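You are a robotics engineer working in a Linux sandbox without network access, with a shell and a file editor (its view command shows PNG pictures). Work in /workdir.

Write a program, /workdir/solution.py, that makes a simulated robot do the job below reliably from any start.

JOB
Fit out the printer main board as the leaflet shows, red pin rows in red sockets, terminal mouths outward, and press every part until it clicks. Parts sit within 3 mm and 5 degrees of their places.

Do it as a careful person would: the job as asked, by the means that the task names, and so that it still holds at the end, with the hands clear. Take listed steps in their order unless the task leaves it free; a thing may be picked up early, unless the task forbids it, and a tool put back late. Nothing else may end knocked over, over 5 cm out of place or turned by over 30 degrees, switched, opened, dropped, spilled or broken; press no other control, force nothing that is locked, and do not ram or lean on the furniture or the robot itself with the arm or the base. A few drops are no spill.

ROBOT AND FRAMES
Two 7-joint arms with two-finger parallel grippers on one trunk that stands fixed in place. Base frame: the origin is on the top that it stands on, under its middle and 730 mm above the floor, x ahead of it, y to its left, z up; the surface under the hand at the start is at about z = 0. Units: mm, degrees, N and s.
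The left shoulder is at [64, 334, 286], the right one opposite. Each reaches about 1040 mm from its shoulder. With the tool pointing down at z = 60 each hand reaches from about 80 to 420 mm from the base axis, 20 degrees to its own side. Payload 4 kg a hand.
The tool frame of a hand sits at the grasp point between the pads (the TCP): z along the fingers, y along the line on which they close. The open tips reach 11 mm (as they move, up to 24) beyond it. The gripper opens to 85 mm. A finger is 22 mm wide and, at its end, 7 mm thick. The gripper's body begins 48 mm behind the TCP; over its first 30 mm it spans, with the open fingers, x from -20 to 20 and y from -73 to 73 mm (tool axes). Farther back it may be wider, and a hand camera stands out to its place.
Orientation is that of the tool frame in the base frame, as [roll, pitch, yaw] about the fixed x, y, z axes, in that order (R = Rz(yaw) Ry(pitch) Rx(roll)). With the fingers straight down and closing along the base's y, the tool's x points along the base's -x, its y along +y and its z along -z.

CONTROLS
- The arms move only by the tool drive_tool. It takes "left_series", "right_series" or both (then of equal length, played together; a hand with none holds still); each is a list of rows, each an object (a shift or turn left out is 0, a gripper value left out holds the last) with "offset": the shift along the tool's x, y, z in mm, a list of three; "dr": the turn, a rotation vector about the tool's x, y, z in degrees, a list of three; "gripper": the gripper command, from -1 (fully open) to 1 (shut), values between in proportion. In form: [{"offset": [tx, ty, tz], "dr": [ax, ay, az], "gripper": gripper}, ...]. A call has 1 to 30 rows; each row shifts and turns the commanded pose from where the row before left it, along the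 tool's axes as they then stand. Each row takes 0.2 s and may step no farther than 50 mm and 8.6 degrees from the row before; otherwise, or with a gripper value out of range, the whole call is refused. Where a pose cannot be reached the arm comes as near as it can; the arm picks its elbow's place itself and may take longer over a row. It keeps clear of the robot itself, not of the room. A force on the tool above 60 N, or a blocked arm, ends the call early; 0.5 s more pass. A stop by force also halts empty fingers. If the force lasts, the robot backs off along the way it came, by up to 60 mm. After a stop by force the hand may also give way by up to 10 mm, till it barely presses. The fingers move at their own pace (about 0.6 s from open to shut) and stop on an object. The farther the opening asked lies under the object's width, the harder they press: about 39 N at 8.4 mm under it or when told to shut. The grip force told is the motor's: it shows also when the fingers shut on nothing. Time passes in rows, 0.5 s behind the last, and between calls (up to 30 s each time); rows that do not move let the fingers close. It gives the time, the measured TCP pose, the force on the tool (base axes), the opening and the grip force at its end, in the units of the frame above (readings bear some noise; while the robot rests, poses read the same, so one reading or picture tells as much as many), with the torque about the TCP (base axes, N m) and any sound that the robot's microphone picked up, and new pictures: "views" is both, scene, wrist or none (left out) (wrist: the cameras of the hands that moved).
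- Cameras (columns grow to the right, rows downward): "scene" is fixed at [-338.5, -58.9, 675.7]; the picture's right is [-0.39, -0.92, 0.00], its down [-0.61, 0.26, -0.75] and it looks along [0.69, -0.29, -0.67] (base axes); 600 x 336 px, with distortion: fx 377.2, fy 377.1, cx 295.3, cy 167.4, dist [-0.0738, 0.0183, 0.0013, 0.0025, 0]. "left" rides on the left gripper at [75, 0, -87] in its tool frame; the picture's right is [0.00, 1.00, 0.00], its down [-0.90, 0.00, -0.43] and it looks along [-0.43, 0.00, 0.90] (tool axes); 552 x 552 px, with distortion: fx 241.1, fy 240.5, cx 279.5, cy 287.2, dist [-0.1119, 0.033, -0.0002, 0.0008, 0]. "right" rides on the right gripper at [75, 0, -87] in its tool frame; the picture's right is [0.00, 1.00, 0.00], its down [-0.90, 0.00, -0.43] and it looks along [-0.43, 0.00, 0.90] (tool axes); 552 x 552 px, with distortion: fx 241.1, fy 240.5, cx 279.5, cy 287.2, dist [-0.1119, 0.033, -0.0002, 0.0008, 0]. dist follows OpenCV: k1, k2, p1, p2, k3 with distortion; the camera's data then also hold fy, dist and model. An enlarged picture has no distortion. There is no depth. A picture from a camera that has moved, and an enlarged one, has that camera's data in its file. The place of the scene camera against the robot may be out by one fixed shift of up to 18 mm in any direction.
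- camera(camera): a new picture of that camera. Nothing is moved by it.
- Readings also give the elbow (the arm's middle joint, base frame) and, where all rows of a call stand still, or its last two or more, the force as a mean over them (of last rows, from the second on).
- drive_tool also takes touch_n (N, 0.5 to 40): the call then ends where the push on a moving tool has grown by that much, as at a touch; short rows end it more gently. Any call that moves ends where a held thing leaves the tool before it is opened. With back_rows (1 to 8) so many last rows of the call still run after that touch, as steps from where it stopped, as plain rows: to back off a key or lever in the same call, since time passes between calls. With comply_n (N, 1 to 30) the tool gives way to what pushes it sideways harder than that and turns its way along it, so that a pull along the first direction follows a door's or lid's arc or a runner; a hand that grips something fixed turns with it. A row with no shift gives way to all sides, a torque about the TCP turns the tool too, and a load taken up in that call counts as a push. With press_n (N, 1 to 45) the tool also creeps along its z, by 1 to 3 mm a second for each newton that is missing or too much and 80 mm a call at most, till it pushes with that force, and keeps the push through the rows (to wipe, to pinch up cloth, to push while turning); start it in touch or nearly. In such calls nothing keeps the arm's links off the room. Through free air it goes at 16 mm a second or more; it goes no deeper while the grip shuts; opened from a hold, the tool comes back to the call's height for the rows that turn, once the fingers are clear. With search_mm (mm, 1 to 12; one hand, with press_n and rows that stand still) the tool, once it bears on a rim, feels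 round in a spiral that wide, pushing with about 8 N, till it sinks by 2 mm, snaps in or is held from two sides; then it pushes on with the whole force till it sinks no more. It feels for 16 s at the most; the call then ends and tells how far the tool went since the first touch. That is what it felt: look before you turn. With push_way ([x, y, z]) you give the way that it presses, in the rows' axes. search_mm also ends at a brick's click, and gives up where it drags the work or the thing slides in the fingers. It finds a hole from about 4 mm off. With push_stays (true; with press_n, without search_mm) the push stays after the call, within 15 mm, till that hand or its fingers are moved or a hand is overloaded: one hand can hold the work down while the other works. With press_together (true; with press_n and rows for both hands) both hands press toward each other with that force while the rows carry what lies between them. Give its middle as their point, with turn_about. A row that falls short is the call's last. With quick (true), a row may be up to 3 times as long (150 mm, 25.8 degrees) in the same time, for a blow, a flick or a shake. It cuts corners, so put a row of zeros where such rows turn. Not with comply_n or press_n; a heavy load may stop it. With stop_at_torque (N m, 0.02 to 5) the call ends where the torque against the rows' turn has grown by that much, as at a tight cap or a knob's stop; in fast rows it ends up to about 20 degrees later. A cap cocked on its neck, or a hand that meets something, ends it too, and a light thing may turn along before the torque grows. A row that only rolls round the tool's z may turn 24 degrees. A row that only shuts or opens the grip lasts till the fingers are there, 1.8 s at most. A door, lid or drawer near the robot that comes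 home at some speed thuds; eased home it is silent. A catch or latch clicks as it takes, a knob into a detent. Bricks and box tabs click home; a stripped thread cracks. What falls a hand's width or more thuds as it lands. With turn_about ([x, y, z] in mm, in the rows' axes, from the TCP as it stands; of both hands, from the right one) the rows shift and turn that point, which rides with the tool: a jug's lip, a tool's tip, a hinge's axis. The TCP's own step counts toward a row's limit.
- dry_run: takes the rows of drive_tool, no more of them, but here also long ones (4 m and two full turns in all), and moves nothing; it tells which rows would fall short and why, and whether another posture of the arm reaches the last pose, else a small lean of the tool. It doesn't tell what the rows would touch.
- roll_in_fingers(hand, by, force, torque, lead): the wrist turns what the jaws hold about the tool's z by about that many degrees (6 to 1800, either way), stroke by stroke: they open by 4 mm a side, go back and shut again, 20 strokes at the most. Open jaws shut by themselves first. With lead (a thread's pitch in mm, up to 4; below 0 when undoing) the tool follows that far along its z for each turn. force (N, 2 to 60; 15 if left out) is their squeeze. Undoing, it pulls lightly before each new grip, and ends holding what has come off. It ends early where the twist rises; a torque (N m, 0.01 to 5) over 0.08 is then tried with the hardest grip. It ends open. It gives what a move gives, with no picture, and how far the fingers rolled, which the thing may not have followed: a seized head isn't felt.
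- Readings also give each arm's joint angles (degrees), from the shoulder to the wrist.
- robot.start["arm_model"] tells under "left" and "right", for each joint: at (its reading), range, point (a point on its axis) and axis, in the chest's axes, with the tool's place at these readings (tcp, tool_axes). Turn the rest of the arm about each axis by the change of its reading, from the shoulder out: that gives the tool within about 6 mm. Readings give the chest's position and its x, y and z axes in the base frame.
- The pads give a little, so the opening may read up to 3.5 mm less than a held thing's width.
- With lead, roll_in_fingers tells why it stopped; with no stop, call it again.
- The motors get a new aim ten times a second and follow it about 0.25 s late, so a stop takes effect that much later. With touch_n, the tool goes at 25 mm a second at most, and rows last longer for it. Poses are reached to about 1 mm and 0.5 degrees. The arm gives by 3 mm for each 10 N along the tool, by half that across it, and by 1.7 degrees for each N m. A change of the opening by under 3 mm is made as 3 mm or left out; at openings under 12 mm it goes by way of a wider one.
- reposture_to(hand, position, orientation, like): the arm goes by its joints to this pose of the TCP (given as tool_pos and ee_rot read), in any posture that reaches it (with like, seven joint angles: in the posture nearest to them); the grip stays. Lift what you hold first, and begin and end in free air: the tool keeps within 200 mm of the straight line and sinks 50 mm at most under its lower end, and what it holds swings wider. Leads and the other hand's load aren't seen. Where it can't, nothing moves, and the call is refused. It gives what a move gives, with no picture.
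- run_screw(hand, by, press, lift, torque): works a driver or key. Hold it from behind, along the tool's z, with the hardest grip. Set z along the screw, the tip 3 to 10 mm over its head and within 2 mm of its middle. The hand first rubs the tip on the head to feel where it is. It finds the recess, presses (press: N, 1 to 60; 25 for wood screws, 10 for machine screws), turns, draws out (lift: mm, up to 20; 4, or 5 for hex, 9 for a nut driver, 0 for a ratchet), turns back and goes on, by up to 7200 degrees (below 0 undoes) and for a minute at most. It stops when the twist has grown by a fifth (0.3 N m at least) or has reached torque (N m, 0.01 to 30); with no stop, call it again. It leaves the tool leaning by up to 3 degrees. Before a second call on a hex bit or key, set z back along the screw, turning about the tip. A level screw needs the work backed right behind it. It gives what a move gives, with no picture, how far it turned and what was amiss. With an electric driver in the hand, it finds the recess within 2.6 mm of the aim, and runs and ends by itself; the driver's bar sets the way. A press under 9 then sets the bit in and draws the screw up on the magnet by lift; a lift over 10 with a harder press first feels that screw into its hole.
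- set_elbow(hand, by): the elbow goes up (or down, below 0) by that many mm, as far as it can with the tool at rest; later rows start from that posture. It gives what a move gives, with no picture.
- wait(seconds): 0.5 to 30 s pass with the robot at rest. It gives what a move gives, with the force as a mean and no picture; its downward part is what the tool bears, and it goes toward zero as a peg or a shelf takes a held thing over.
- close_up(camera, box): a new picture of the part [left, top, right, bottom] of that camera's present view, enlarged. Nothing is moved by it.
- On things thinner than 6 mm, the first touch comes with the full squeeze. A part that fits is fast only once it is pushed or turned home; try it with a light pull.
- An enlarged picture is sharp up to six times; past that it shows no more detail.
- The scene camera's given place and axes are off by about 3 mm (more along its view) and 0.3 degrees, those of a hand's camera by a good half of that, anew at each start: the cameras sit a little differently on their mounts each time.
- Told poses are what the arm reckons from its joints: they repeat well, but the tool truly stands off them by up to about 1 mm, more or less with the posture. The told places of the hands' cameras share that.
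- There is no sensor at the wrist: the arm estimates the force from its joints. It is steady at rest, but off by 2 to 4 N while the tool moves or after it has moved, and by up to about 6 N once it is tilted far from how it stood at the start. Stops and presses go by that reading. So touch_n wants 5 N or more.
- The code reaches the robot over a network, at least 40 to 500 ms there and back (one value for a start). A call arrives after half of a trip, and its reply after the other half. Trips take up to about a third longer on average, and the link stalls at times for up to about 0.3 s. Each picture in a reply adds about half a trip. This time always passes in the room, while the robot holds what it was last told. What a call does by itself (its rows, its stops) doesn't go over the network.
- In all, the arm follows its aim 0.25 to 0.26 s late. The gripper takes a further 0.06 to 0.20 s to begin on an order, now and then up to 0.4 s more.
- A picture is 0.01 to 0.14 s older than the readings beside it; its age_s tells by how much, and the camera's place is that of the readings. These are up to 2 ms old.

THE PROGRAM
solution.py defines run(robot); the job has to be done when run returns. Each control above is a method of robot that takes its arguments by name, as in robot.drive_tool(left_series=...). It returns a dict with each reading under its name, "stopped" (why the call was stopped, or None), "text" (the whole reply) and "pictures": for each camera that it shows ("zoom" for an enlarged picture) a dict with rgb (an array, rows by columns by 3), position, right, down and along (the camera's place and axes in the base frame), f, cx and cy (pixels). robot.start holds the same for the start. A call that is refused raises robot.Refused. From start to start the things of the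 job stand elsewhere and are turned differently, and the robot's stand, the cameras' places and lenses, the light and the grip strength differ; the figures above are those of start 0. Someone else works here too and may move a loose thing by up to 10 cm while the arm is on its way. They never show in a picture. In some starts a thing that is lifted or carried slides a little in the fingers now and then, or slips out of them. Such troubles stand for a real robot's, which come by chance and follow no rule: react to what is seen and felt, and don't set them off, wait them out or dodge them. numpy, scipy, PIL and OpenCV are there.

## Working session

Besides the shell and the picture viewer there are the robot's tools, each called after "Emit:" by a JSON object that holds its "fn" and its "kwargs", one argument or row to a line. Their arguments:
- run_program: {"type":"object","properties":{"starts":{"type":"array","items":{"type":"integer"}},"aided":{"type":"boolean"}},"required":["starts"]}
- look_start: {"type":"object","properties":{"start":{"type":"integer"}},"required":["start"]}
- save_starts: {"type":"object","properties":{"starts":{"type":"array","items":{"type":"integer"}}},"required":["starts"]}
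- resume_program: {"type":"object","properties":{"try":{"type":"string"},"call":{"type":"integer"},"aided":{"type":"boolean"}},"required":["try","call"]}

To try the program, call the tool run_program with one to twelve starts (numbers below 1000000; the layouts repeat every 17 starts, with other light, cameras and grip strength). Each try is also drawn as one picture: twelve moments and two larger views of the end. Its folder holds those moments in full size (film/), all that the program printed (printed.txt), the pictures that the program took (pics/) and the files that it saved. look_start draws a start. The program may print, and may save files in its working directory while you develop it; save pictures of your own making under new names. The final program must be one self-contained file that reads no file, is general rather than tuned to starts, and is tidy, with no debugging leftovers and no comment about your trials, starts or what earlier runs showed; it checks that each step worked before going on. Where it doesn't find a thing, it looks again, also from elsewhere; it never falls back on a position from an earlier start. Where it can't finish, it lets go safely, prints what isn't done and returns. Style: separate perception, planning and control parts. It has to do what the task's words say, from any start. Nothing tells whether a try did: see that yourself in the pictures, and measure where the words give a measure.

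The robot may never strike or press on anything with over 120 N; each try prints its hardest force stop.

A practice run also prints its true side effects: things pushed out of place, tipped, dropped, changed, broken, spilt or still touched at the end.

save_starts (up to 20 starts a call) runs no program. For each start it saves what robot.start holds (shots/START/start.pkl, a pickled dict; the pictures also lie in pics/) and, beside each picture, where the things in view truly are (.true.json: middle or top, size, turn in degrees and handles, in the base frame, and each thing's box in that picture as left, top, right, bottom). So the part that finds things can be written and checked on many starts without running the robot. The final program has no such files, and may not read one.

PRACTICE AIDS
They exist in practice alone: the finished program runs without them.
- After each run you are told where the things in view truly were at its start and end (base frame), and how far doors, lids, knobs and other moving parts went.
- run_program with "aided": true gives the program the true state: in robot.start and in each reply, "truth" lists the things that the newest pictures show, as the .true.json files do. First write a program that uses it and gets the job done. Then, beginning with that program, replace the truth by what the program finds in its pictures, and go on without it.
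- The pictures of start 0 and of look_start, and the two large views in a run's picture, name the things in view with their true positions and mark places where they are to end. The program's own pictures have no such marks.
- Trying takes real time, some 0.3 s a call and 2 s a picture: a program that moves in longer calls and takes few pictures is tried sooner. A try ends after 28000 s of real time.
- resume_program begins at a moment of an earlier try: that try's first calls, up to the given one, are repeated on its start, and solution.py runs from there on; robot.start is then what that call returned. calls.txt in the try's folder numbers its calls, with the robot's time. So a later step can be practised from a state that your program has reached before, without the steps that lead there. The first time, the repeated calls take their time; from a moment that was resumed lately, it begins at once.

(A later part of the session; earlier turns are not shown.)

```bash
cd /workdir && cat src/50_grips.py src/55_plan.py
```

```text
# ======================================================================
# Planning: grips
# ======================================================================

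SIDE_GAP = 3.0          # between each pad and the part, on the way in and out
TIPS = (0, 6, 12)       # degrees by which a part may be left to drop onto its side


class Grip:
    """A part's pose in the tool frame, with the opening in the grip and on the way in."""

    def __init__(self, hold, width, opening, square):
        self.hold, self.tool, self.width, self.opening = hold, inverse(hold), width, opening
        self.square = square        # whether the pads lie flat on two of the part's sides

    def hand(self, picking):
        """The room that the hand takes as it closes on the part, or as it lets go of it."""
        return hand_boxes(self.width, self.opening if picking else self.width + 2 * SIDE_GAP)


class Grips:
    """Many ways in which the pads can take a kind of part.

    Each has a cost that grows as the pads hold less surely, the tool's slant from the part's axis, and a family of
    grips that differ from it only by a shift.
    """

    def __init__(self, kind, rows, square):
        rows = [(frame(turn(Z, roll)) @ holds, *rest) for holds, *rest in rows for roll in (0, 180)]
        self.holds, self.widths, self.openings, self.costs, self.slants = map(np.concatenate, zip(*rows))
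        self.families = np.repeat(np.arange(len(rows)), [len(row[0]) for row in rows])
        self.kind, self.square, self.tools, self.every = kind, square, np.linalg.inv(self.holds), np.arange(len(self.holds))

    def __getitem__(self, i):
        return Grip(self.holds[i], self.widths[i], self.openings[i], self.square)

    def by_width(self, which):
        """Masks that split some grips into groups of one width, each with one of its grips."""
        sizes = self.widths[which] + 1j * self.openings[which]
        return [(sizes == size, self[which[i]]) for size, i in zip(*np.unique(sizes, return_index=True))]

    def heights(self, which, ups):
        """For some grips and upward ways in the part's frame, how far above the part's origin each box of the hand is."""
        result = np.zeros((len(which), len(hand_boxes(0))))
        for some, grip in self.by_width(which):
            holds, boxes = self.holds[which[some]], grip.hand(False)
            up = (holds[:, :3, :3] @ np.broadcast_to(ups, (len(which), 3))[some, :, None])[..., 0]
            result[some] = up @ boxes.middle.T - np.abs(up) @ boxes.half.T - np.sum(up * holds[:, :3, 3], axis=1)[:, None]
        return result

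    def on_sides(self):
        """For each side that the part may lie on in the open: each grip's cost of taking it, and of setting it down.

        It may be set down a little tipped, which spares the hand some lean; its upward way then comes third.
        """
        corners, ahead, result = self.kind.solid.corners(), self.tools[:, :3, 2], []
        for rest in self.kind.rests:
            away = unit(ahead - np.outer(ahead @ rest, rest))
            ups, costs = np.array([unit(rest - np.tan(np.radians(tip)) * away) for tip in TIPS]), []
            for tip, up in zip(TIPS, ups):
                room = self.heights(self.every, up) - (up @ corners.T).min(axis=1)[:, None]
                room[:, :2] -= 1
                costs.append(crowding_cost(np.minimum(room, 6)) + lean_cost(-np.sum(ahead * up, axis=1)) + (tip / 10) ** 2)
            result.append((costs[0], np.min(costs, axis=0), ups[np.argmin(costs, axis=0), self.every]))
        return result

    def crowding(self, which, pose, obstacles, picking, way=Z):
        """For some grips on the part at a pose, a cost for the hand's nearness to things on its way in or out."""
        costs = np.zeros(len(which))
        near = obstacles[obstacles.distances(pose[:3, 3])[0] < 330]
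        for group, grip in self.by_width(which):
            boxes = grip.hand(picking)
            for height in (0, 12, 30):
                some = np.nonzero(group & np.isfinite(costs))[0]
                room = boxes.at(moved(pose, height * way) @ self.tools[which[some]]).clearances(near, 6)
                costs[some] = np.maximum(costs[some], crowding_cost(room.reshape(len(some), len(boxes))))
        return costs

    def best_of_families(self, which, costs, count):
        """The places in a selection of grips of the few cheapest ones in each family, the cheapest first."""
        order = np.lexsort((costs, self.families[which]))
        families = self.families[which[order]]
        order = order[(np.arange(len(order)) - np.searchsorted(families, families) < count) & np.isfinite(costs[order])]
        return order[np.argsort(costs[order])]


def lean_cost(uprightness):
    """A cost for the tool's lean, from its cosine."""
    return (np.degrees(np.arccos(np.clip(uprightness, -1, 1))) / 58) ** 6


def crowding_cost(room):
    """From the room that each box of a hand has (pads first), a cost, which is endless if they would touch."""
    pads, rest = room[:, :2].min(axis=1), room[:, 2:].min(axis=1)
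    return np.where((pads > 0.3) & (rest > 1.5), 0.8 / np.maximum(pads + 0.5, 0.1) + 2.5 / np.maximum(rest, 0.1), np.inf)


def from_side(kind, closing, angle):
    """The grips that close along one of the part's axes and come from one direction."""
    across, corners, cell = np.cross(closing, Z), kind.solid.corners(), max(0.5, kind.shape.radius / 80)
    a, z = np.meshgrid(*(np.arange((corners @ way).min() + cell / 2, (corners @ way).max(), cell) for way in (across, Z)))
    cells = a.reshape(-1, 1) * across + z.reshape(-1, 1) * Z
    thickness, firm = (np.max((boxes.distances(cells) == 0) * 2 * (boxes.half @ closing), axis=1)
                       for boxes in (kind.solid, kind.body))
    ahead = turn(closing, angle) @ -Z
    side = np.cross(closing, ahead)
    s, t = cells @ side, cells @ ahead
    first, last = t[thickness > 0].min(), t[thickness > 0].max()
    middles, tips = np.arange(-26, 27, 2.0), np.arange(first + 2, min(last + 2, first + 26), 1.0)

    def under_pad(weights, margin):
        return (weights * (np.abs(s - middles[:, None]) < PAD_HALF_WIDTH + margin)) @ (t[:, None] < tips + margin)

    width, patch, lever = np.zeros((3, len(middles), len(tips)))
    for level in np.unique(thickness[thickness > 0]):
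        met, face = under_pad(1.0 * (thickness == level), 1.7) > 0, 1.0 * (firm > level - 0.5)
        count = under_pad(face, -1)
        width[met], patch[met] = level, count[met] * cell ** 2
        lever[met] = (under_pad(face * (cells @ across), -1) / np.maximum(count, 1))[met]
    i, j = np.nonzero((patch > 5) & (width < FULL_OPENING - 10))
    holds = np.tile(frame(np.stack([side, closing, ahead])), (len(i), 1, 1))
    holds[:, 0, 3], holds[:, 2, 3] = -middles[i], tip_reach(width[i, j]) - tips[j]
    centring = (middles[i] - kind.shape.middle @ side) / PAD_HALF_WIDTH
    costs = 25 / patch[i, j] + (lever[i, j] / 5) ** 2 + 0.5 * centring ** 2
    return holds, width[i, j], np.full(len(i), thickness.max() + 2 * SIDE_GAP), costs, np.full(len(i), abs(angle))


@functools.cache
def grips_of(kind):
    """The grips that lie flat on two sides of a kind of part."""
    return Grips(kind, [from_side(kind, closing, angle) for closing in (X, Y) for angle in np.arange(-172.5, 181, 7.5)], True)


def rough_grips(part, level):
    """Grips from all around on a part as it lies on a level, also over its edges, which do to get it out of a corner."""
    kind, up, rows = part.kind, part.pose[2, :3], []
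    points, flat = kind.shape.skin[0], min(np.eye(3), key=lambda axis: abs(axis @ up))
    start = np.degrees(np.arctan2(*(part.pose[:3, :3] @ flat)[1::-1]))
    for yaw, tilt, lean in itertools.product(range(0, 180, 15), (0, -12, 12, -24, 24), range(-60, 61, 12)):
        R = turn(Z, start + yaw) @ turn(X, 180 + tilt) @ turn(Y, lean)
        p = (apply(part.pose, points) - part.middle) @ R
        spread = np.abs(p[:, 1]).max() + SIDE_GAP + PAD_THICKNESS
        deepest = (part.middle[2] - level - 1 - spread * abs(R[2, 1]) - PAD_HALF_WIDTH * abs(R[2, 0])) / -R[2, 2]
        found = []
        for aside, less, gap in itertools.product((0, -6, 6), (0, 4), (SIDE_GAP, SIDE_GAP / 2)):
            tip = min(deepest + aside * R[2, 0] / -R[2, 2], p[:, 2].max(), p[:, 2].min() + 24) - less
            under = p[(np.abs(p[:, 0] - aside) < PAD_HALF_WIDTH - 1) & (p[:, 2] < tip - 0.7)]
            if len(under) < len(p) / 3:
                continue
            low, high = under[:, 1].min(), under[:, 1].max()
            line = under[under[:, 1] > high - 0.8].mean(axis=0) - under[under[:, 1] < low + 0.8].mean(axis=0)
            skew, middle = np.degrees(np.arccos(unit(line)[1])), (low + high) / 2
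            width = 2 * np.ceil(np.abs(p[:, 1] - middle).max())
            tool = frame(R, part.middle + R @ (aside, middle, tip - tip_reach(width)))
            cost = (skew / 18) ** 2 + len(p) / len(under) + (tilt / 15) ** 2 + 3 / gap + (min(yaw % 90, -yaw % 90) / 25) ** 2
            if skew < 35 and width + 2 * gap < FULL_OPENING:
                found.append((inverse(tool) @ part.pose, width, width + 2 * gap, cost, 90))
        if found:
            rows.append([np.array(column) for column in zip(*found)])
    return Grips(kind, rows, False) if rows else None


@functools.cache
def seat_grips(seat, pose_index):
    """The grips whose pads stay clear of the bare carrier when a part is in a seat, and their costs."""
    grips, pose = grips_of(seat.kind), seat.poses[pose_index]
    which = np.nonzero(grips.slants <= seat.slant)[0]
    solid = seat.carrier.solid.grown(0.8) + Boxes.spanning([(-200, 200, -200, 200, -20, 0)])
    room = np.full((len(which), 3), 6.0)
    for some, grip in grips.by_width(which):
        room[some, :2] = grip.hand(False)[:2].at(pose @ grips.tools[which[some]]).clearances(solid, 6).reshape(-1, 2)
    costs = crowding_cost(room) + (grips.slants[which] / 16) ** 2 + 0.5 * (grips.slants[which] > 0)
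    return which[np.isfinite(costs)], costs[np.isfinite(costs)]


# ======================================================================
# Planning: transfers
# ======================================================================

ONE_MORE = 4.0          # the cost of any transfer besides the one into the seat
LAST_RESORT = 30.0      # that of a rough grip, or of moving a neighbour out of the way


class Stop:
    """A tool pose at which a part is taken or left, and the pose and posture above it that it is reached from."""

    def __init__(self, tool, hover, posture, strain):
        self.tool, self.hover, self.posture, self.cost = tool, hover, posture, strain_cost(strain)


class Transfer:
    """One arm takes a part in one grip and leaves it at a goal pose: on a level, or in a carrier's seat."""

    def __init__(self, arm, part, grip, pick, put, goal, cost, seat=None, carrier=None):
        self.arm, self.part, self.grip, self.pick, self.put, self.goal = arm, part, grip, pick, put, goal
        self.seat, self.carrier = seat, carrier
        self.cost = cost + pick.cost + put.cost + joint_travel(pick.posture, put.posture) / 2


def strain_cost(strain):
    return 0.4 * strain


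def cheapest(options):
    """Best-first search. An option is a cost with a transfer, or a least cost with a generator of finer options."""
    heap, order = [], itertools.count()
    while not isinstance(options, Transfer):
        for cost, option in options:
            if np.isfinite(cost):
                heapq.heappush(heap, (cost, next(order), option))
        if not heap:
            return None
        options = heapq.heappop(heap)[2]
    return options


class Planner:
    """Finds the next transfer toward filling a seat, in the world as it is known just now."""

    def __init__(self, crew, seat, failures=()):
        self.crew, self.world, self.seat, self.failures = crew, crew.world, seat, failures
        self.arms = list(crew.arms.values())
        self.free_spots, self.lying_poses = functools.cache(self.free_spots), functools.cache(self.lying_poses)

    def next_transfer(self):
        parts = [part for part in self.world.loose() if part.kind is self.seat.kind]
        neighbours = [thing for thing in self.world.loose() if thing.kind is not BRIDGE
                      and any(0 < np.linalg.norm(thing.middle - part.middle) < 45 + thing.kind.shape.radius for part in parts)]
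        return cheapest([(0, self.into_seat(part)) for part in parts]
                        + [(2 * ONE_MORE, self.onto_level(part)) for part in parts]
                        + [(LAST_RESORT, self.into_the_open(part, LAST_RESORT)) for part in parts]
                        + [(LAST_RESORT + 8, self.into_the_open(thing, LAST_RESORT + 8)) for thing in neighbours])

    def obstacles(self, *without):
        return sum((arm.reach.base for arm in self.arms), self.world.obstacles(*without))

    def stop(self, arm, T, boxes, part, ways, near=None):
        """How an arm, with boxes that ride with its tool, comes to the pose T along one of some ways; None if it can't."""
        obstacles, all_round = self.crew.obstacles(arm, part), self.crew.obstacles(arm) + self.world.unexplored
        postures = arm.reach.postures(T, obstacles, near)[0][:4]
        for way in ways if len(postures) else ():
            heights = np.arange(20, 141, 10)
            raised = boxes.at([moved(T, height * way) for height in heights])
            passes, stays = (raised.clearances(others + arm.reach.base, 15).reshape(len(heights), -1).min(axis=1) > room
                             for others, room in ((obstacles, 1.5), (all_round, TRAVEL_MARGIN + 2)))
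            for height in heights[np.logical_and.accumulate(passes) & stays][:1]:
                for q, strain in zip(postures, arm.reach.strain(postures)):
                    for share in (0.5, 1):
                        q = None if q is None else arm.reach.follow(q, moved(T, share * height * way))
                    if q is not None and arm.reach.slack(q[None], all_round)[0] > 0:
                        return Stop(T, moved(T, height * way), q, strain)
        return None

    def pick_stop(self, arm, part, grip):
        T = part.pose @ grip.tool
        in_stand = self.world.stand_of(part)
        return self.stop(arm, T, grip.hand(True), part, [part.pose[:3, 2]] if in_stand else ways_out(T))

    def put_stop(self, arm, kind, grip, goal, part=None, way=None, near=None):
        T = goal @ grip.tool
        return self.stop(arm, T, grip.hand(False) + kind.solid.at(grip.hold), part, ways_out(T) if way is None else [way], near)

    def families(self, part, grips, which, extra):
        """Some grips on a part by families: the least cost in each, its most promising grips and their costs so far."""
        up = part.pose[2, :3]
        room = grips.heights(which, up) + part.pose[2, 3]
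        room[:, :2] -= self.world.level_under(part.solid.corners()).min()
        costs = grips.costs[which] + extra + lean_cost(-grips.tools[which, :3, 2] @ up)
        for failure in self.failures:
            if failure.part.kind is part.kind:
                costs += ONE_MORE * (np.sum(grips.holds[which, :3, :3] * failure.grip.hold[:3, :3], axis=(1, 2)) > 2.95)
        over_bench = costs + crowding_cost(np.minimum(room, 6))
        room[:, 2:] -= WORK_BOARD_SIZE[2]
        over_board = costs + crowding_cost(np.minimum(room, 6))
        few = np.union1d(grips.best_of_families(which, over_bench, 30), grips.best_of_families(which, over_board, 40))
        for family in np.unique(grips.families[which[few]]):
            some = few[grips.families[which[few]] == family]
            yield over_bench[some].min(), which[some], costs[some]

    def sockets(self):
        """The ways into the seat, and for a fuse into a stand: seat, carrier, goal pose, grips and their costs."""
        seats = [(self.seat, 0)] + [(seat, 2 * ONE_MORE) for kind, seat in IN_STAND.items() if kind is self.seat.kind]
        for seat, extra in seats:
            for carrier, (index, pose) in itertools.product(self.world.all(seat.carrier), enumerate(seat.poses)):
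                which, costs = seat_grips(seat, index)
                yield seat, carrier, carrier.pose @ pose, which, costs + extra

    def seat_crowding(self, which, carrier, goal, part=None):
        grips, way = grips_of(self.seat.kind), goal[:3, 2]
        return (grips.crowding(which, goal, self.obstacles(part, carrier), False, way)
                + grips.crowding(which, goal, carrier.solid, False, way) / 4)

    def into_seat(self, part):
        grips = grips_of(part.kind)

        def by_family(which, costs, seat, carrier, goal):
            costs = costs + grips.crowding(which, part.pose, self.obstacles(part), True)
            costs += self.seat_crowding(which, carrier, goal, part)
            for arm in self.arms:
                yield costs.min(), by_arm(arm, grips[which[costs.argmin()]], costs.min(), seat, carrier, goal)

        def by_arm(arm, grip, cost, seat, carrier, goal):
            pick = self.pick_stop(arm, part, grip)
            put = pick and self.put_stop(arm, part.kind, grip, goal, part, goal[:3, 2], pick.posture)
            if put:
                transfer = Transfer(arm, part, grip, pick, put, goal, cost, seat, carrier)
                yield transfer.cost, transfer

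        for seat, carrier, goal, allowed, extra in self.sockets():
            for least, which, costs in self.families(part, grips, allowed, extra):
                yield least + 1.5, by_family(which, costs, seat, carrier, goal)

    def last_steps(self, taking):
        """The best grips into a socket, given each grip's cost of taking the part: cost, grip and arms."""
        grips, options, steps = grips_of(self.seat.kind), [], []
        for _, carrier, goal, which, costs in self.sockets():
            costs = costs + grips.costs[which] + taking[which]
            few = grips.best_of_families(which, costs, 12)
            which, costs = which[few], costs[few] + self.seat_crowding(which[few], carrier, goal)
            options += [(costs[i], grips[which[i]], goal) for i in grips.best_of_families(which, costs, 1)]
        for cost, grip, goal in sorted(options, key=lambda option: option[0]):
            if steps and cost > min(step[0] for step in steps) + 1.5:
                break
            puts = [(arm, self.put_stop(arm, self.seat.kind, grip, goal, way=goal[:3, 2])) for arm in self.arms]
            steps += [(cost + put.cost, grip, [arm]) for arm, put in puts if put]
        return steps

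    def next_steps(self):
        """For each side that the part may lie on, the best grips to go on with: cost of all that follows, grip, arms."""
        grips = grips_of(self.seat.kind)
        steps = last = [self.last_steps(taking) for taking, _, _ in grips.on_sides]
        for _ in range(2):
            onward = [putting + min((step[0] for step in some), default=np.inf)
                      for (_, putting, _), some in zip(grips.on_sides, steps)]
            steps = []
            for (taking, _, _), own in zip(grips.on_sides, last):
                costs = ONE_MORE + 3 + grips.costs + taking + np.min(onward, axis=0)
                some = own + [(costs[i], grips[i], self.arms) for i in grips.best_of_families(grips.every, costs, 1)[:4]]
                some.sort(key=lambda step: step[0])
                steps.append([step for step in some[:6] if step[0] < some[0][0] + 2])
        return steps

    def free_spots(self, part):
        """Places on the work board with room to set a part down, and their costs."""
        board, (length, width, height) = self.world.the(WORK_BOARD), WORK_BOARD_SIZE
        spots = apply(board.pose, [(x, y, height) for x in np.arange(-length / 2 + 30, length / 2 - 29, 20)
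                                   for y in np.arange(-width / 2 + 30, width / 2 - 29, 20)])
        room = (self.world.solids(part, board) + board.solid[1:]).distances(spots).min(axis=1) - min(part.kind.shape.radius, 30)
        costs = 30 / np.clip(room, 1, 45) + np.linalg.norm(spots - part.middle, axis=1) / 400
        kept = []
        for i in np.argsort(costs):
            if room[i] > 10 and all(np.linalg.norm(spots[i] - spots[k]) > 35 for k in kept):
                kept.append(i)
        return spots[kept], costs[kept]

    def awkwardness(self, arms, part, grip, poses, picking):
        """A rough cost of a grip on a part at each of many poses: how near things are, and how the arm is strained."""
        tools, boxes = poses @ grip.tool, grip.hand(picking)
        room = boxes.at(tools).clearances(self.obstacles(part), 12).reshape(len(tools), len(boxes))
        costs = crowding_cost(np.minimum(room + np.repeat([2, 0], [2, len(boxes) - 2]), 12))
        free = np.isfinite(costs)
        costs[free] += strain_cost(np.min([arm.reach.least_strains(tools[free]) for arm in arms], axis=0))
        return costs

    def spread_out(self, part, R):
        """Poses of a part at the free spots, turned by R and then every way about the vertical, and their costs."""
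        (spots, costs), spins = self.free_spots(part), UPRIGHT[::5]
        poses = np.array([lying(part.kind, spin @ R, spot) for spot in spots for spin in spins]).reshape(-1, 4, 4)
        return poses, np.repeat(costs, len(spins))

    def lying_poses(self, part, side):
        """The best poses of a part on one of its sides to go on from: cost, pose and the step that follows."""
        (poses, costs), steps = self.spread_out(part, aligning(part.kind.rests[side], Z)), self.next_steps[side]
        onward = np.array([costs + cost - 0.5 + self.awkwardness(arms, part, grip, poses, True) for cost, grip, arms in steps])
        costs, which = onward.min(axis=0), onward.argmin(axis=0)
        return [(costs[i], poses[i], steps[which[i]]) for i in np.argsort(costs)[:200] if np.isfinite(costs[i])]

    def onto_level(self, part):
        """Ways to set a part down on a side and at a place from which its seat is nearer."""
        grips = grips_of(part.kind)

        def by_family(side, which, costs, onward):
            costs = costs + grips.crowding(which, part.pose, self.obstacles(part), True)
            best = which[costs.argmin()]
            for arm in self.arms:
                yield costs.min() + onward, by_arm(arm, side, grips[best], grips.on_sides[side][2][best], costs.min())

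        def by_arm(arm, side, grip, up, cost):
            pick = self.pick_stop(arm, part, grip)
            places = self.lying_poses(part, side) if pick else ()
            if places:
                tipped, height = aligning(up, part.kind.rests[side]), WORK_BOARD_SIZE[2]
                goals = np.array([lying(part.kind, T[:3, :3] @ tipped, (*apply(T, part.kind.shape.middle)[:2], height))
                                  for _, T, _ in places])
                costs = cost - 0.5 + self.awkwardness([arm], part, grip, goals, False) + [place[0] for place in places]
                for i in np.argsort(costs)[:12]:
                    yield costs[i] + pick.cost + 0.3, by_goal(arm, grip, pick, goals[i], costs[i], *places[i][1:])

        def by_goal(arm, grip, pick, goal, cost, landed, step):
            put = self.put_stop(arm, part.kind, grip, goal, part, near=pick.posture)
            with self.world.supposing(part, landed):
                leads_on = put and any(self.pick_stop(next_arm, part, step[1]) for next_arm in step[2])
            if leads_on:
                transfer = Transfer(arm, part, grip, pick, put, goal, cost - put.cost)
                yield transfer.cost, transfer

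        for side, ((_, putting, _), steps) in enumerate(zip(grips.on_sides, self.next_steps)):
            for least, which, costs in self.families(part, grips, grips.every, putting + ONE_MORE) if steps else ():
                yield least + steps[0][0] + 1.5, by_family(side, which, costs, steps[0][0] + 1.5)

    def into_the_open(self, part, extra):
        """Ways to take a part in any grip and leave it, no matter how it falls, at a free spot somewhere else."""
        grips = rough_grips(part, self.world.level_under(part.solid.corners()).min())

        def by_family(which, costs):
            costs = costs + grips.crowding(which, part.pose, self.obstacles(part), True, -part.pose[:3, :3] @ grips.holds[which[0], 2, :3])
            for arm in self.arms:
                yield costs.min() + 2, by_arm(arm, grips[which[costs.argmin()]], costs.min())

        def by_arm(arm, grip, cost):
            pick = self.pick_stop(arm, part, grip)
            if pick:
                goals, costs = self.spread_out(part, part.pose[:3, :3])
                lowest = (grip.hand(False).at(grip.tool).corners() @ part.pose[2, :3]).min() + goals[:, 2, 3]
                goals[:, 2, 3] += np.maximum(WORK_BOARD_SIZE[2] + 2 - lowest, 0)
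                costs = cost + costs + self.awkwardness([arm], part, grip, goals, False)
                costs[np.linalg.norm(goals[:, :3, 3] - part.pose[:3, 3], axis=1) < 70] = np.inf
                for i in np.argsort(costs)[:12]:
                    yield costs[i] + pick.cost, by_goal(arm, grip, pick, goals[i], costs[i])

        def by_goal(arm, grip, pick, goal, cost):
            put = self.put_stop(arm, part.kind, grip, goal, part, near=pick.posture)
            if put:
                transfer = Transfer(arm, part, grip, pick, put, goal, cost - put.cost)
                yield transfer.cost, transfer

        for least, which, costs in self.families(part, grips, grips.every, extra) if grips else ():
            yield least + 2, by_family(which, costs)


def ways_out(T):
    """The ways in which a hand at the pose T can leave a part that lies between its pads: upward, or backward."""
    upward = unit(Z - T[2, 1] * T[:3, 1])
    return upward, unit(upward - T[:3, 2]), -T[:3, 2]


def lying(kind, R, spot):
    """The pose of a part, turned by R, whose middle is above a spot and whose lowest corner is level with it."""
    middle, lowest = R @ kind.shape.middle, (kind.solid.corners() @ R[2]).min()
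    return frame(R, np.subtract(spot, (middle[0], middle[1], lowest)))
```

```bash
cd /workdir && cat src/60_arm.py src/65_crew.py src/70_scout.py src/80_handler.py
```

```text
# ======================================================================
# Control: one arm
# ======================================================================

class Setback(Exception):
    """A step did not go as planned."""


class Arm:
    """Moves one hand and keeps track of what it was told."""

    def __init__(self, link, name):
        self.link, self.name = link, name
        start = link.robot.start
        self.reach = Reach(Kinematics(start["arm_model"][name], np.array(start["chest position"])))
        self.lens = start["pictures"][name]
        self.mount_error = np.eye(4)
        self.offsets = [np.zeros(3)]            # of the tool as its pictures tell it, from the tool as it reads
        self.aim = self.pose
        self.asked_opening = FULL_OPENING
        self.held, self.hold = None, None       # the thing in the fingers, and its pose in the tool frame

    def body(self):
        """The hand with what it holds, in the tool frame."""
        boxes = hand_boxes(self.opening)
        return boxes + self.held.kind.solid.at(self.hold) if self.held else boxes

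    def read(self, key):
        return self.link.readings[f"{self.name}_{key}"]

    @property
    def pose(self):
        R = Rotation.from_euler("xyz", self.read("ee_rot"), degrees=True).as_matrix()
        return frame(R, self.read("tool_pos") + self.offset)

    @property
    def offset(self):
        return np.mean(self.offsets[-8:], axis=0)

    @property
    def posture(self):
        return np.radians(self.read("joint angles"))

    @property
    def opening(self):
        return float(self.read("finger_gap"))

    @property
    def force(self):
        return np.array(self.read("contact_force"), float)

    def drive(self, rows, **options):
        reply = self.link.call("drive_tool", **{f"{self.name}_series": rows}, **options)
        if reply["stopped"]:
            self.aim = self.pose
        return reply

    def slide(self, T, step=20.0, settle=0, **options):
        """Take the tool straight to a pose; gives the reason if it was stopped on the way."""
        count = int(np.ceil(max(distance_between(self.aim, T) / step, angle_between(self.aim, T) / 6, 1)))
        poses = [blend(self.aim, T, i / count) for i in range(count + 1)]
        rows = []
        for a, b in zip(poses, poses[1:]):
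            D = inverse(a) @ b
            rows.append({"offset": D[:3, 3].tolist(),
                         "dr": Rotation.from_matrix(D[:3, :3]).as_rotvec(degrees=True).tolist()})
        rows += [{}] * settle
        for first in range(0, len(rows), 30):
            stopped = self.drive(rows[first:first + 30], **options)["stopped"]
            if stopped:
                return stopped
        self.aim = T
        return None

    def swing(self, q):
        """Go to a posture by the joints."""
        T = self.reach.kin.forward(q)[2][0]
        orientation = Rotation.from_matrix(T[:3, :3]).as_euler("xyz", degrees=True)
        try:
            reply = self.link.call("reposture_to", hand=self.name, position=(T[:3, 3] - self.offset).tolist(),
                                   orientation=orientation.tolist(), like=np.degrees(q).tolist())
        except self.link.robot.Refused as refusal:
            raise Setback(f"the {self.name} arm refused a move: {refusal}")
        self.aim = T
        if reply["stopped"] or distance_between(self.pose, T) > 5:
            self.aim = self.pose
            raise Setback(f"the {self.name} arm stopped on its way: {reply['stopped']}")

    def set_opening(self, opening):
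        self.asked_opening = float(np.clip(opening, 0, FULL_OPENING))
        self.drive([{"gripper": 1 - 2 * self.asked_opening / FULL_OPENING}])

    def look(self, point, radius):
        """An enlarged picture of what lies within a radius of a point."""
        lens = self.lens
        p = apply(inverse(self.pose @ CAMERA_MOUNT @ self.mount_error), point)
        if p[2] < 20:
            raise Setback("the place is behind the camera")
        span = p[:2] / p[2] + np.array([[-1, -1], [1, 1], [-1, 1], [1, -1]]) * radius / p[2]
        r2 = np.minimum(np.sum(span ** 2, axis=1, keepdims=True), 2.5)
        pixels = span * (1 + lens["dist"][0] * r2 + lens["dist"][1] * r2 ** 2) * lens["f"] + (lens["cx"], lens["cy"])
        size = lens["rgb"].shape[0]
        half = np.clip(np.ptp(pixels, axis=0).max() / 2, size / 12, size / 2)
        middle = np.clip((pixels.min(axis=0) + pixels.max(axis=0)) / 2, half, size - half)
        box = np.round(np.concatenate([middle - half, middle + half])).astype(int).tolist()
        picture = self.link.call("close_up", camera=self.name, box=box)["pictures"]["zoom"]
        view = View(picture["rgb"], picture["f"], picture["cx"], picture["cy"],
                    camera_pose(picture), self.mount_error, self.opening)
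        before = self.offset
        self.offsets.append(view.tool[:3, 3] - self.read("tool_pos"))
        self.aim = moved(self.aim, self.offset - before)
        return view


class Link:
    """The connection to the robot, with its newest readings and the sounds it heard."""

    def __init__(self, robot):
        self.robot = robot
        self.readings = dict(robot.start)
        self.heard = []

    def call(self, control, **arguments):
        reply = getattr(self.robot, control)(**arguments)
        self.readings.update(reply)
        self.heard += [line for line in reply["text"].splitlines() if "sound" in line or "heard" in line]
        return reply


# ======================================================================
# Control: the two arms together
# ======================================================================

class Crew:
    """One arm works at a time, while the other one waits out of the way."""

    def __init__(self, robot, world):
        self.link, self.world = Link(robot), world
        self.arms = {name: Arm(self.link, name) for name in HANDS}
        self.parked = {name: arm.reach.postures(PARKED[name], world.room)[0][0] for name, arm in self.arms.items()}

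    def other(self, arm):
        return self.arms[HANDS[1 - HANDS.index(arm.name)]]

    def obstacles(self, arm, *without):
        """What an arm has to keep clear of once the other one is parked."""
        other = self.other(arm)
        return self.world.obstacles(*without) + other.reach.body(self.parked[other.name])

    def is_parked(self, arm):
        return np.abs(arm.posture - self.parked[arm.name]).max() < np.radians(8)

    def park(self, arm):
        if not self.is_parked(arm):
            self.move(arm, self.parked[arm.name])

    def rise(self, arm):
        """From its start, take a hand over the leaflet, away from the wall and up above the things on the bench."""
        x, y, z = arm.aim[:3, 3]
        share = 190 / max(BENCH[:3, 1] @ (x, y, 0), 190)
        for place in ((x, y, max(z, LEAFLET_CLEAR_AT)), (x * share, y * share, max(z, SURVEY_HEIGHT))):
            if np.linalg.norm(place - arm.aim[:3, 3]) > 1:
                arm.slide(frame(arm.aim[:3, :3], place), 30)

    def move(self, arm, posture):
        other = self.other(arm)
        obstacles = self.world.obstacles(arm.held) + self.world.unexplored + other.reach.body(other.posture)
        way = arm.reach.path(arm.posture, posture, obstacles, arm.body())
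        if way is None:
            raise Setback(f"no free way for the {arm.name} arm")
        for q in way:
            arm.swing(q)

    def travel(self, arm, posture):
        self.park(self.other(arm))
        self.move(arm, posture)

    def picture(self, arm, place, radius):
        """A picture of a place from where an arm stands."""
        view, other = arm.look(place, radius), self.other(arm)
        view.arms = view.fingers + arm.reach.limbs(arm.posture) + other.reach.body(other.posture)
        return view

    def look(self, place, radius, distance, earlier=(), arms=None, slant=25):
        """A picture of a place from a viewpoint that adds to the earlier ones."""
        options = []
        for arm in arms or self.arms.values():
            found = viewpoints(arm.reach, arm.posture, place, min(radius / 3, 12), distance,
                               self.obstacles(arm), self.world.unexplored, arm.body(), earlier, slant)
            options += [(cost + 2 * (not self.is_parked(self.other(arm))), arm, q) for cost, q in found[:3]]
        for _, arm, posture in sorted(options, key=lambda option: option[0]):
            try:
                self.travel(arm, posture)
            except Setback:
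                continue
            return self.picture(arm, place, radius)
        raise Setback("no viewpoint on the place")




# ======================================================================
# Control: looking for things
# ======================================================================

class Scout:
    """Takes the cameras round and keeps the world up to date."""

    def __init__(self, crew):
        self.crew, self.world = crew, crew.world

    def from_station(self, hand, station, targets, radius):
        arm = self.crew.arms[hand]
        T = frame(pointing_down(225), on_bench(*station, SURVEY_HEIGHT + 10))
        postures, _ = arm.reach.postures(T, self.crew.obstacles(arm) + self.world.unexplored, arm.posture)
        if not len(postures):
            raise Setback("no posture for a view from above")
        self.crew.travel(arm, postures[0])
        return [self.crew.picture(arm, on_bench(*target), radius) for target in targets]

    def overview(self):
        """Pictures of the whole bench from above, in which the leaflet and the work board are found."""
        views = self.from_station("right", (540, -10), [(540, -40, 10), (330, -40, 10)], 220)
        pair = [self.from_station("left", station, [(380, 220, 100)], 290)[0] for station in ((360, 100), (250, 70))]
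        views += self.from_station("left", (190, -10), [(150, -40, 10), (380, -40, 10)], 220)
        leaflet, agreement = find_leaflet(pair)
        work_board, share = find_work_board(views)
        if agreement < 0.3 or share < 0.2:
            raise Setback("the leaflet or the work board does not show")
        self.world.leaflet = leaflet_boxes(leaflet)
        if not self.world.the(WORK_BOARD):
            self.world.things += [Thing(WORK_BOARD, work_board)] + [Thing(STAND, work_board @ shift(*at)) for at in STAND_PLACES]
        return views

    def leads(self, views):
        known = cell_boxes() + self.world.leaflet + self.world.solids(self.world.the(WORK_BOARD)).grown(3)
        return [lead for view in views for lead in find_leads(view, known)]

    def calibrate(self, arm, place):
        """Find the main board near a place, and from it how the arm's camera sits on its mount."""
        views, arm.mount_error = [], np.eye(4)
        for distance, slant in ((220, 25), (260, 35), (190, 40), (220, 10), (200, 30), (240, 20)):
            views.append(self.crew.look(place, 95, distance, views, [arm], slant))
            if len(views) >= 4:
                error, fit = calibrate(views, recognise(BOARD, views, place).pose)
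                if fit.support > 0.33:
                    arm.mount_error = error
                    self.world.put(self.world.the(BOARD) or Thing(BOARD, fit.pose), self.world.settled(BOARD, fit.pose))
                    return
        raise Setback("the main board is not where it seemed to be")

    def begin(self):
        """Get to know the bench and both cameras."""
        for arm in self.crew.arms.values():
            self.crew.rise(arm)
        place = reddest_place(self.leads(self.overview()))
        if place is None:
            raise Setback("the main board does not show")
        self.world.unexplored = Boxes.spanning([(-900, 900, -900, 900, 0, 75)])
        self.calibrate(self.crew.arms["left"], place)
        self.world.unexplored = Boxes.spanning([(-900, 900, -900, 900, 0, LOOSE_THINGS_TOP)])
        self.calibrate(self.crew.arms["right"], self.world.the(BOARD).middle - 10 * Z)

    def examine(self, place, kinds, views=()):
        """Look closely at a place, and note the thing of one of these kinds that is there, if any."""
        views, large = list(views), BRIDGE in kinds
        while len(views) < 4:
            views.append(self.crew.look(place, 105 if large else 38, 220 if large else 165, views))
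            if len(views) < 2:
                continue
            others = self.world.solids(self.world.the(WORK_BOARD))
            best = max((recognise(kind, views, place, others) for kind in kinds), key=lambda sighting: sighting.merit)
            if best.credible and (best.clear or len(views) == 4):
                thing = Thing(best.kind, best.pose)
                thing.views = views
                self.world.put(thing, self.world.settled(best.kind, best.pose))
                return thing
            if best.match < 0.45 or best.support < 0.07 * len(views):
                break
            place = apply(best.pose, best.kind.shape.middle)
        return None

    def follow_leads(self, views):
        """Examine what shows in some views until no part is missing."""
        def kinds_for(lead):
            return [kind for kind in CUES[lead.colour]
                    if kind in self.world.missing() and (kind is BRIDGE) == (lead.colour == ORANGE and lead.area > 900)]

        in_vain = []
        while self.world.missing():
            leads = [lead for lead in self.leads(views) if kinds_for(lead)
                     and all(old.colour != lead.colour or np.linalg.norm(old.place - lead.place) > 12 for old in in_vain)]
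            if not leads:
                return
            lead = min(leads, key=lambda lead: (sum(old.colour == lead.colour for old in in_vain),
                                                list(CUES).index(lead.colour), -lead.strength))
            try:
                found = self.examine(lead.place, kinds_for(lead))
            except Setback:
                found = None
            if not found:
                in_vain.append(lead)


# ======================================================================
# Control: handling one part
# ======================================================================

GUARD = 9.0             # newtons that end a move which should touch nothing
TOUCH = 6.0             # newtons that tell a touch


def along_axes(R, weight):
    """A pose's weight, given along some axes, in the base frame."""
    both = np.kron(np.eye(2), R)
    return both @ weight @ both.T


class Handler:
    """Carries out transfers, and checks each of their steps."""

    def __init__(self, crew):
        self.crew, self.world = crew, crew.world

    def sight(self, thing, T, view, weight, reaches):
        """A thing as one view shows it, if it is near the pose T."""
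        others = self.world.solids(thing, self.world.the(WORK_BOARD))
        others = others[others.distances(apply(T, thing.kind.shape.middle))[0] < thing.kind.shape.radius + 60]
        fit = Fit(thing.kind.shape, T, [view], reaches, others, (T, weight))
        return Sighting(thing.kind, fit, [Evidence(view, thing.kind.shape, apply(T, thing.kind.shape.middle))], others)

    def confirm(self, thing, view):
        """Refresh the pose of a thing that lies still."""
        seen = self.sight(thing, thing.pose, view, weight_of((2, 2, 0.6), (1, 1, 4)), (2.5, 1.5, 0.8, 0.4))
        if not seen.as_expected:
            raise Setback(f"the {thing.kind.name} is not where it was")
        self.world.put(thing, seen.pose)

    def measure_hold(self, arm, view):
        """Refresh the pose in which the fingers hold their part."""
        weight = along_axes(view.tool[:3, :3], weight_of((1.5, 0.5, 0.8), (1, 5, 1)))
        seen = self.sight(arm.held, view.tool @ arm.grasp, view, weight, (2, 1.2, 0.7, 0.4))
        if not seen.as_expected:
            raise Setback(f"the {arm.held.kind.name} is not in the fingers as it should be")
        arm.hold, arm.held.pose = inverse(view.tool) @ seen.pose, seen.pose

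    def take(self, transfer):
        arm, part = transfer.arm, transfer.part
        arm.set_opening(transfer.opening)
        self.crew.travel(arm, transfer.pick.posture)
        self.confirm(part, self.crew.picture(arm, part.middle, part.kind.shape.radius + 14))
        tool = part.pose @ inverse(transfer.hold)
        hover = moved(tool, transfer.pick.hover[:3, 3] - transfer.pick.tool[:3, 3])
        arm.slide(hover)
        arm.slide(tool, 5, touch_n=GUARD)
        arm.set_opening(0)
        hold = inverse(arm.pose) @ part.pose
        arm.held = part
        arm.hold = arm.grasp = frame(aligning(hold[:3, :3] @ transfer.hold[1, :3], Y) @ hold[:3, :3], hold[:3, 3] * (1, 0, 1))
        arm.slide(hover, 10)
        if abs(arm.opening - transfer.width + 1) > 3:
            raise Setback(f"the fingers did not close on the {part.kind.name}")
        self.measure_hold(arm, self.crew.picture(arm, apply(arm.pose @ arm.hold, part.kind.shape.middle), part.kind.shape.radius + 8))

    def release(self, arm, hover):
        part = arm.held
        part.pose = arm.pose @ arm.hold
        arm.set_opening(arm.opening + 2 * SIDE_GAP + 1)
        arm.held = None
        arm.slide(hover, 10)

    def set_down(self, transfer):
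        arm, part = transfer.arm, transfer.part
        self.crew.travel(arm, transfer.put.posture)
        self.measure_hold(arm, self.crew.picture(arm, apply(arm.pose @ arm.hold, part.kind.shape.middle), part.kind.shape.radius + 8))
        tool = transfer.goal @ inverse(arm.hold)
        hover = moved(tool, transfer.put.hover[:3, 3] - transfer.put.tool[:3, 3])
        arm.slide(hover)
        if not arm.slide(moved(tool, 4 * Z), 5, touch_n=GUARD):
            arm.slide(moved(tool, -5 * Z), 1, touch_n=TOUCH)
        self.release(arm, hover)
        middle = part.middle
        up = max((part.pose[:3, :3] @ rest for rest in part.kind.rests), key=lambda way: way[2])
        part.pose = self.world.settled(part.kind, frame(p=middle) @ frame(aligning(up, Z)) @ frame(p=-middle) @ part.pose)
        self.confirm(part, self.crew.picture(arm, part.middle, part.kind.shape.radius + 14))
```

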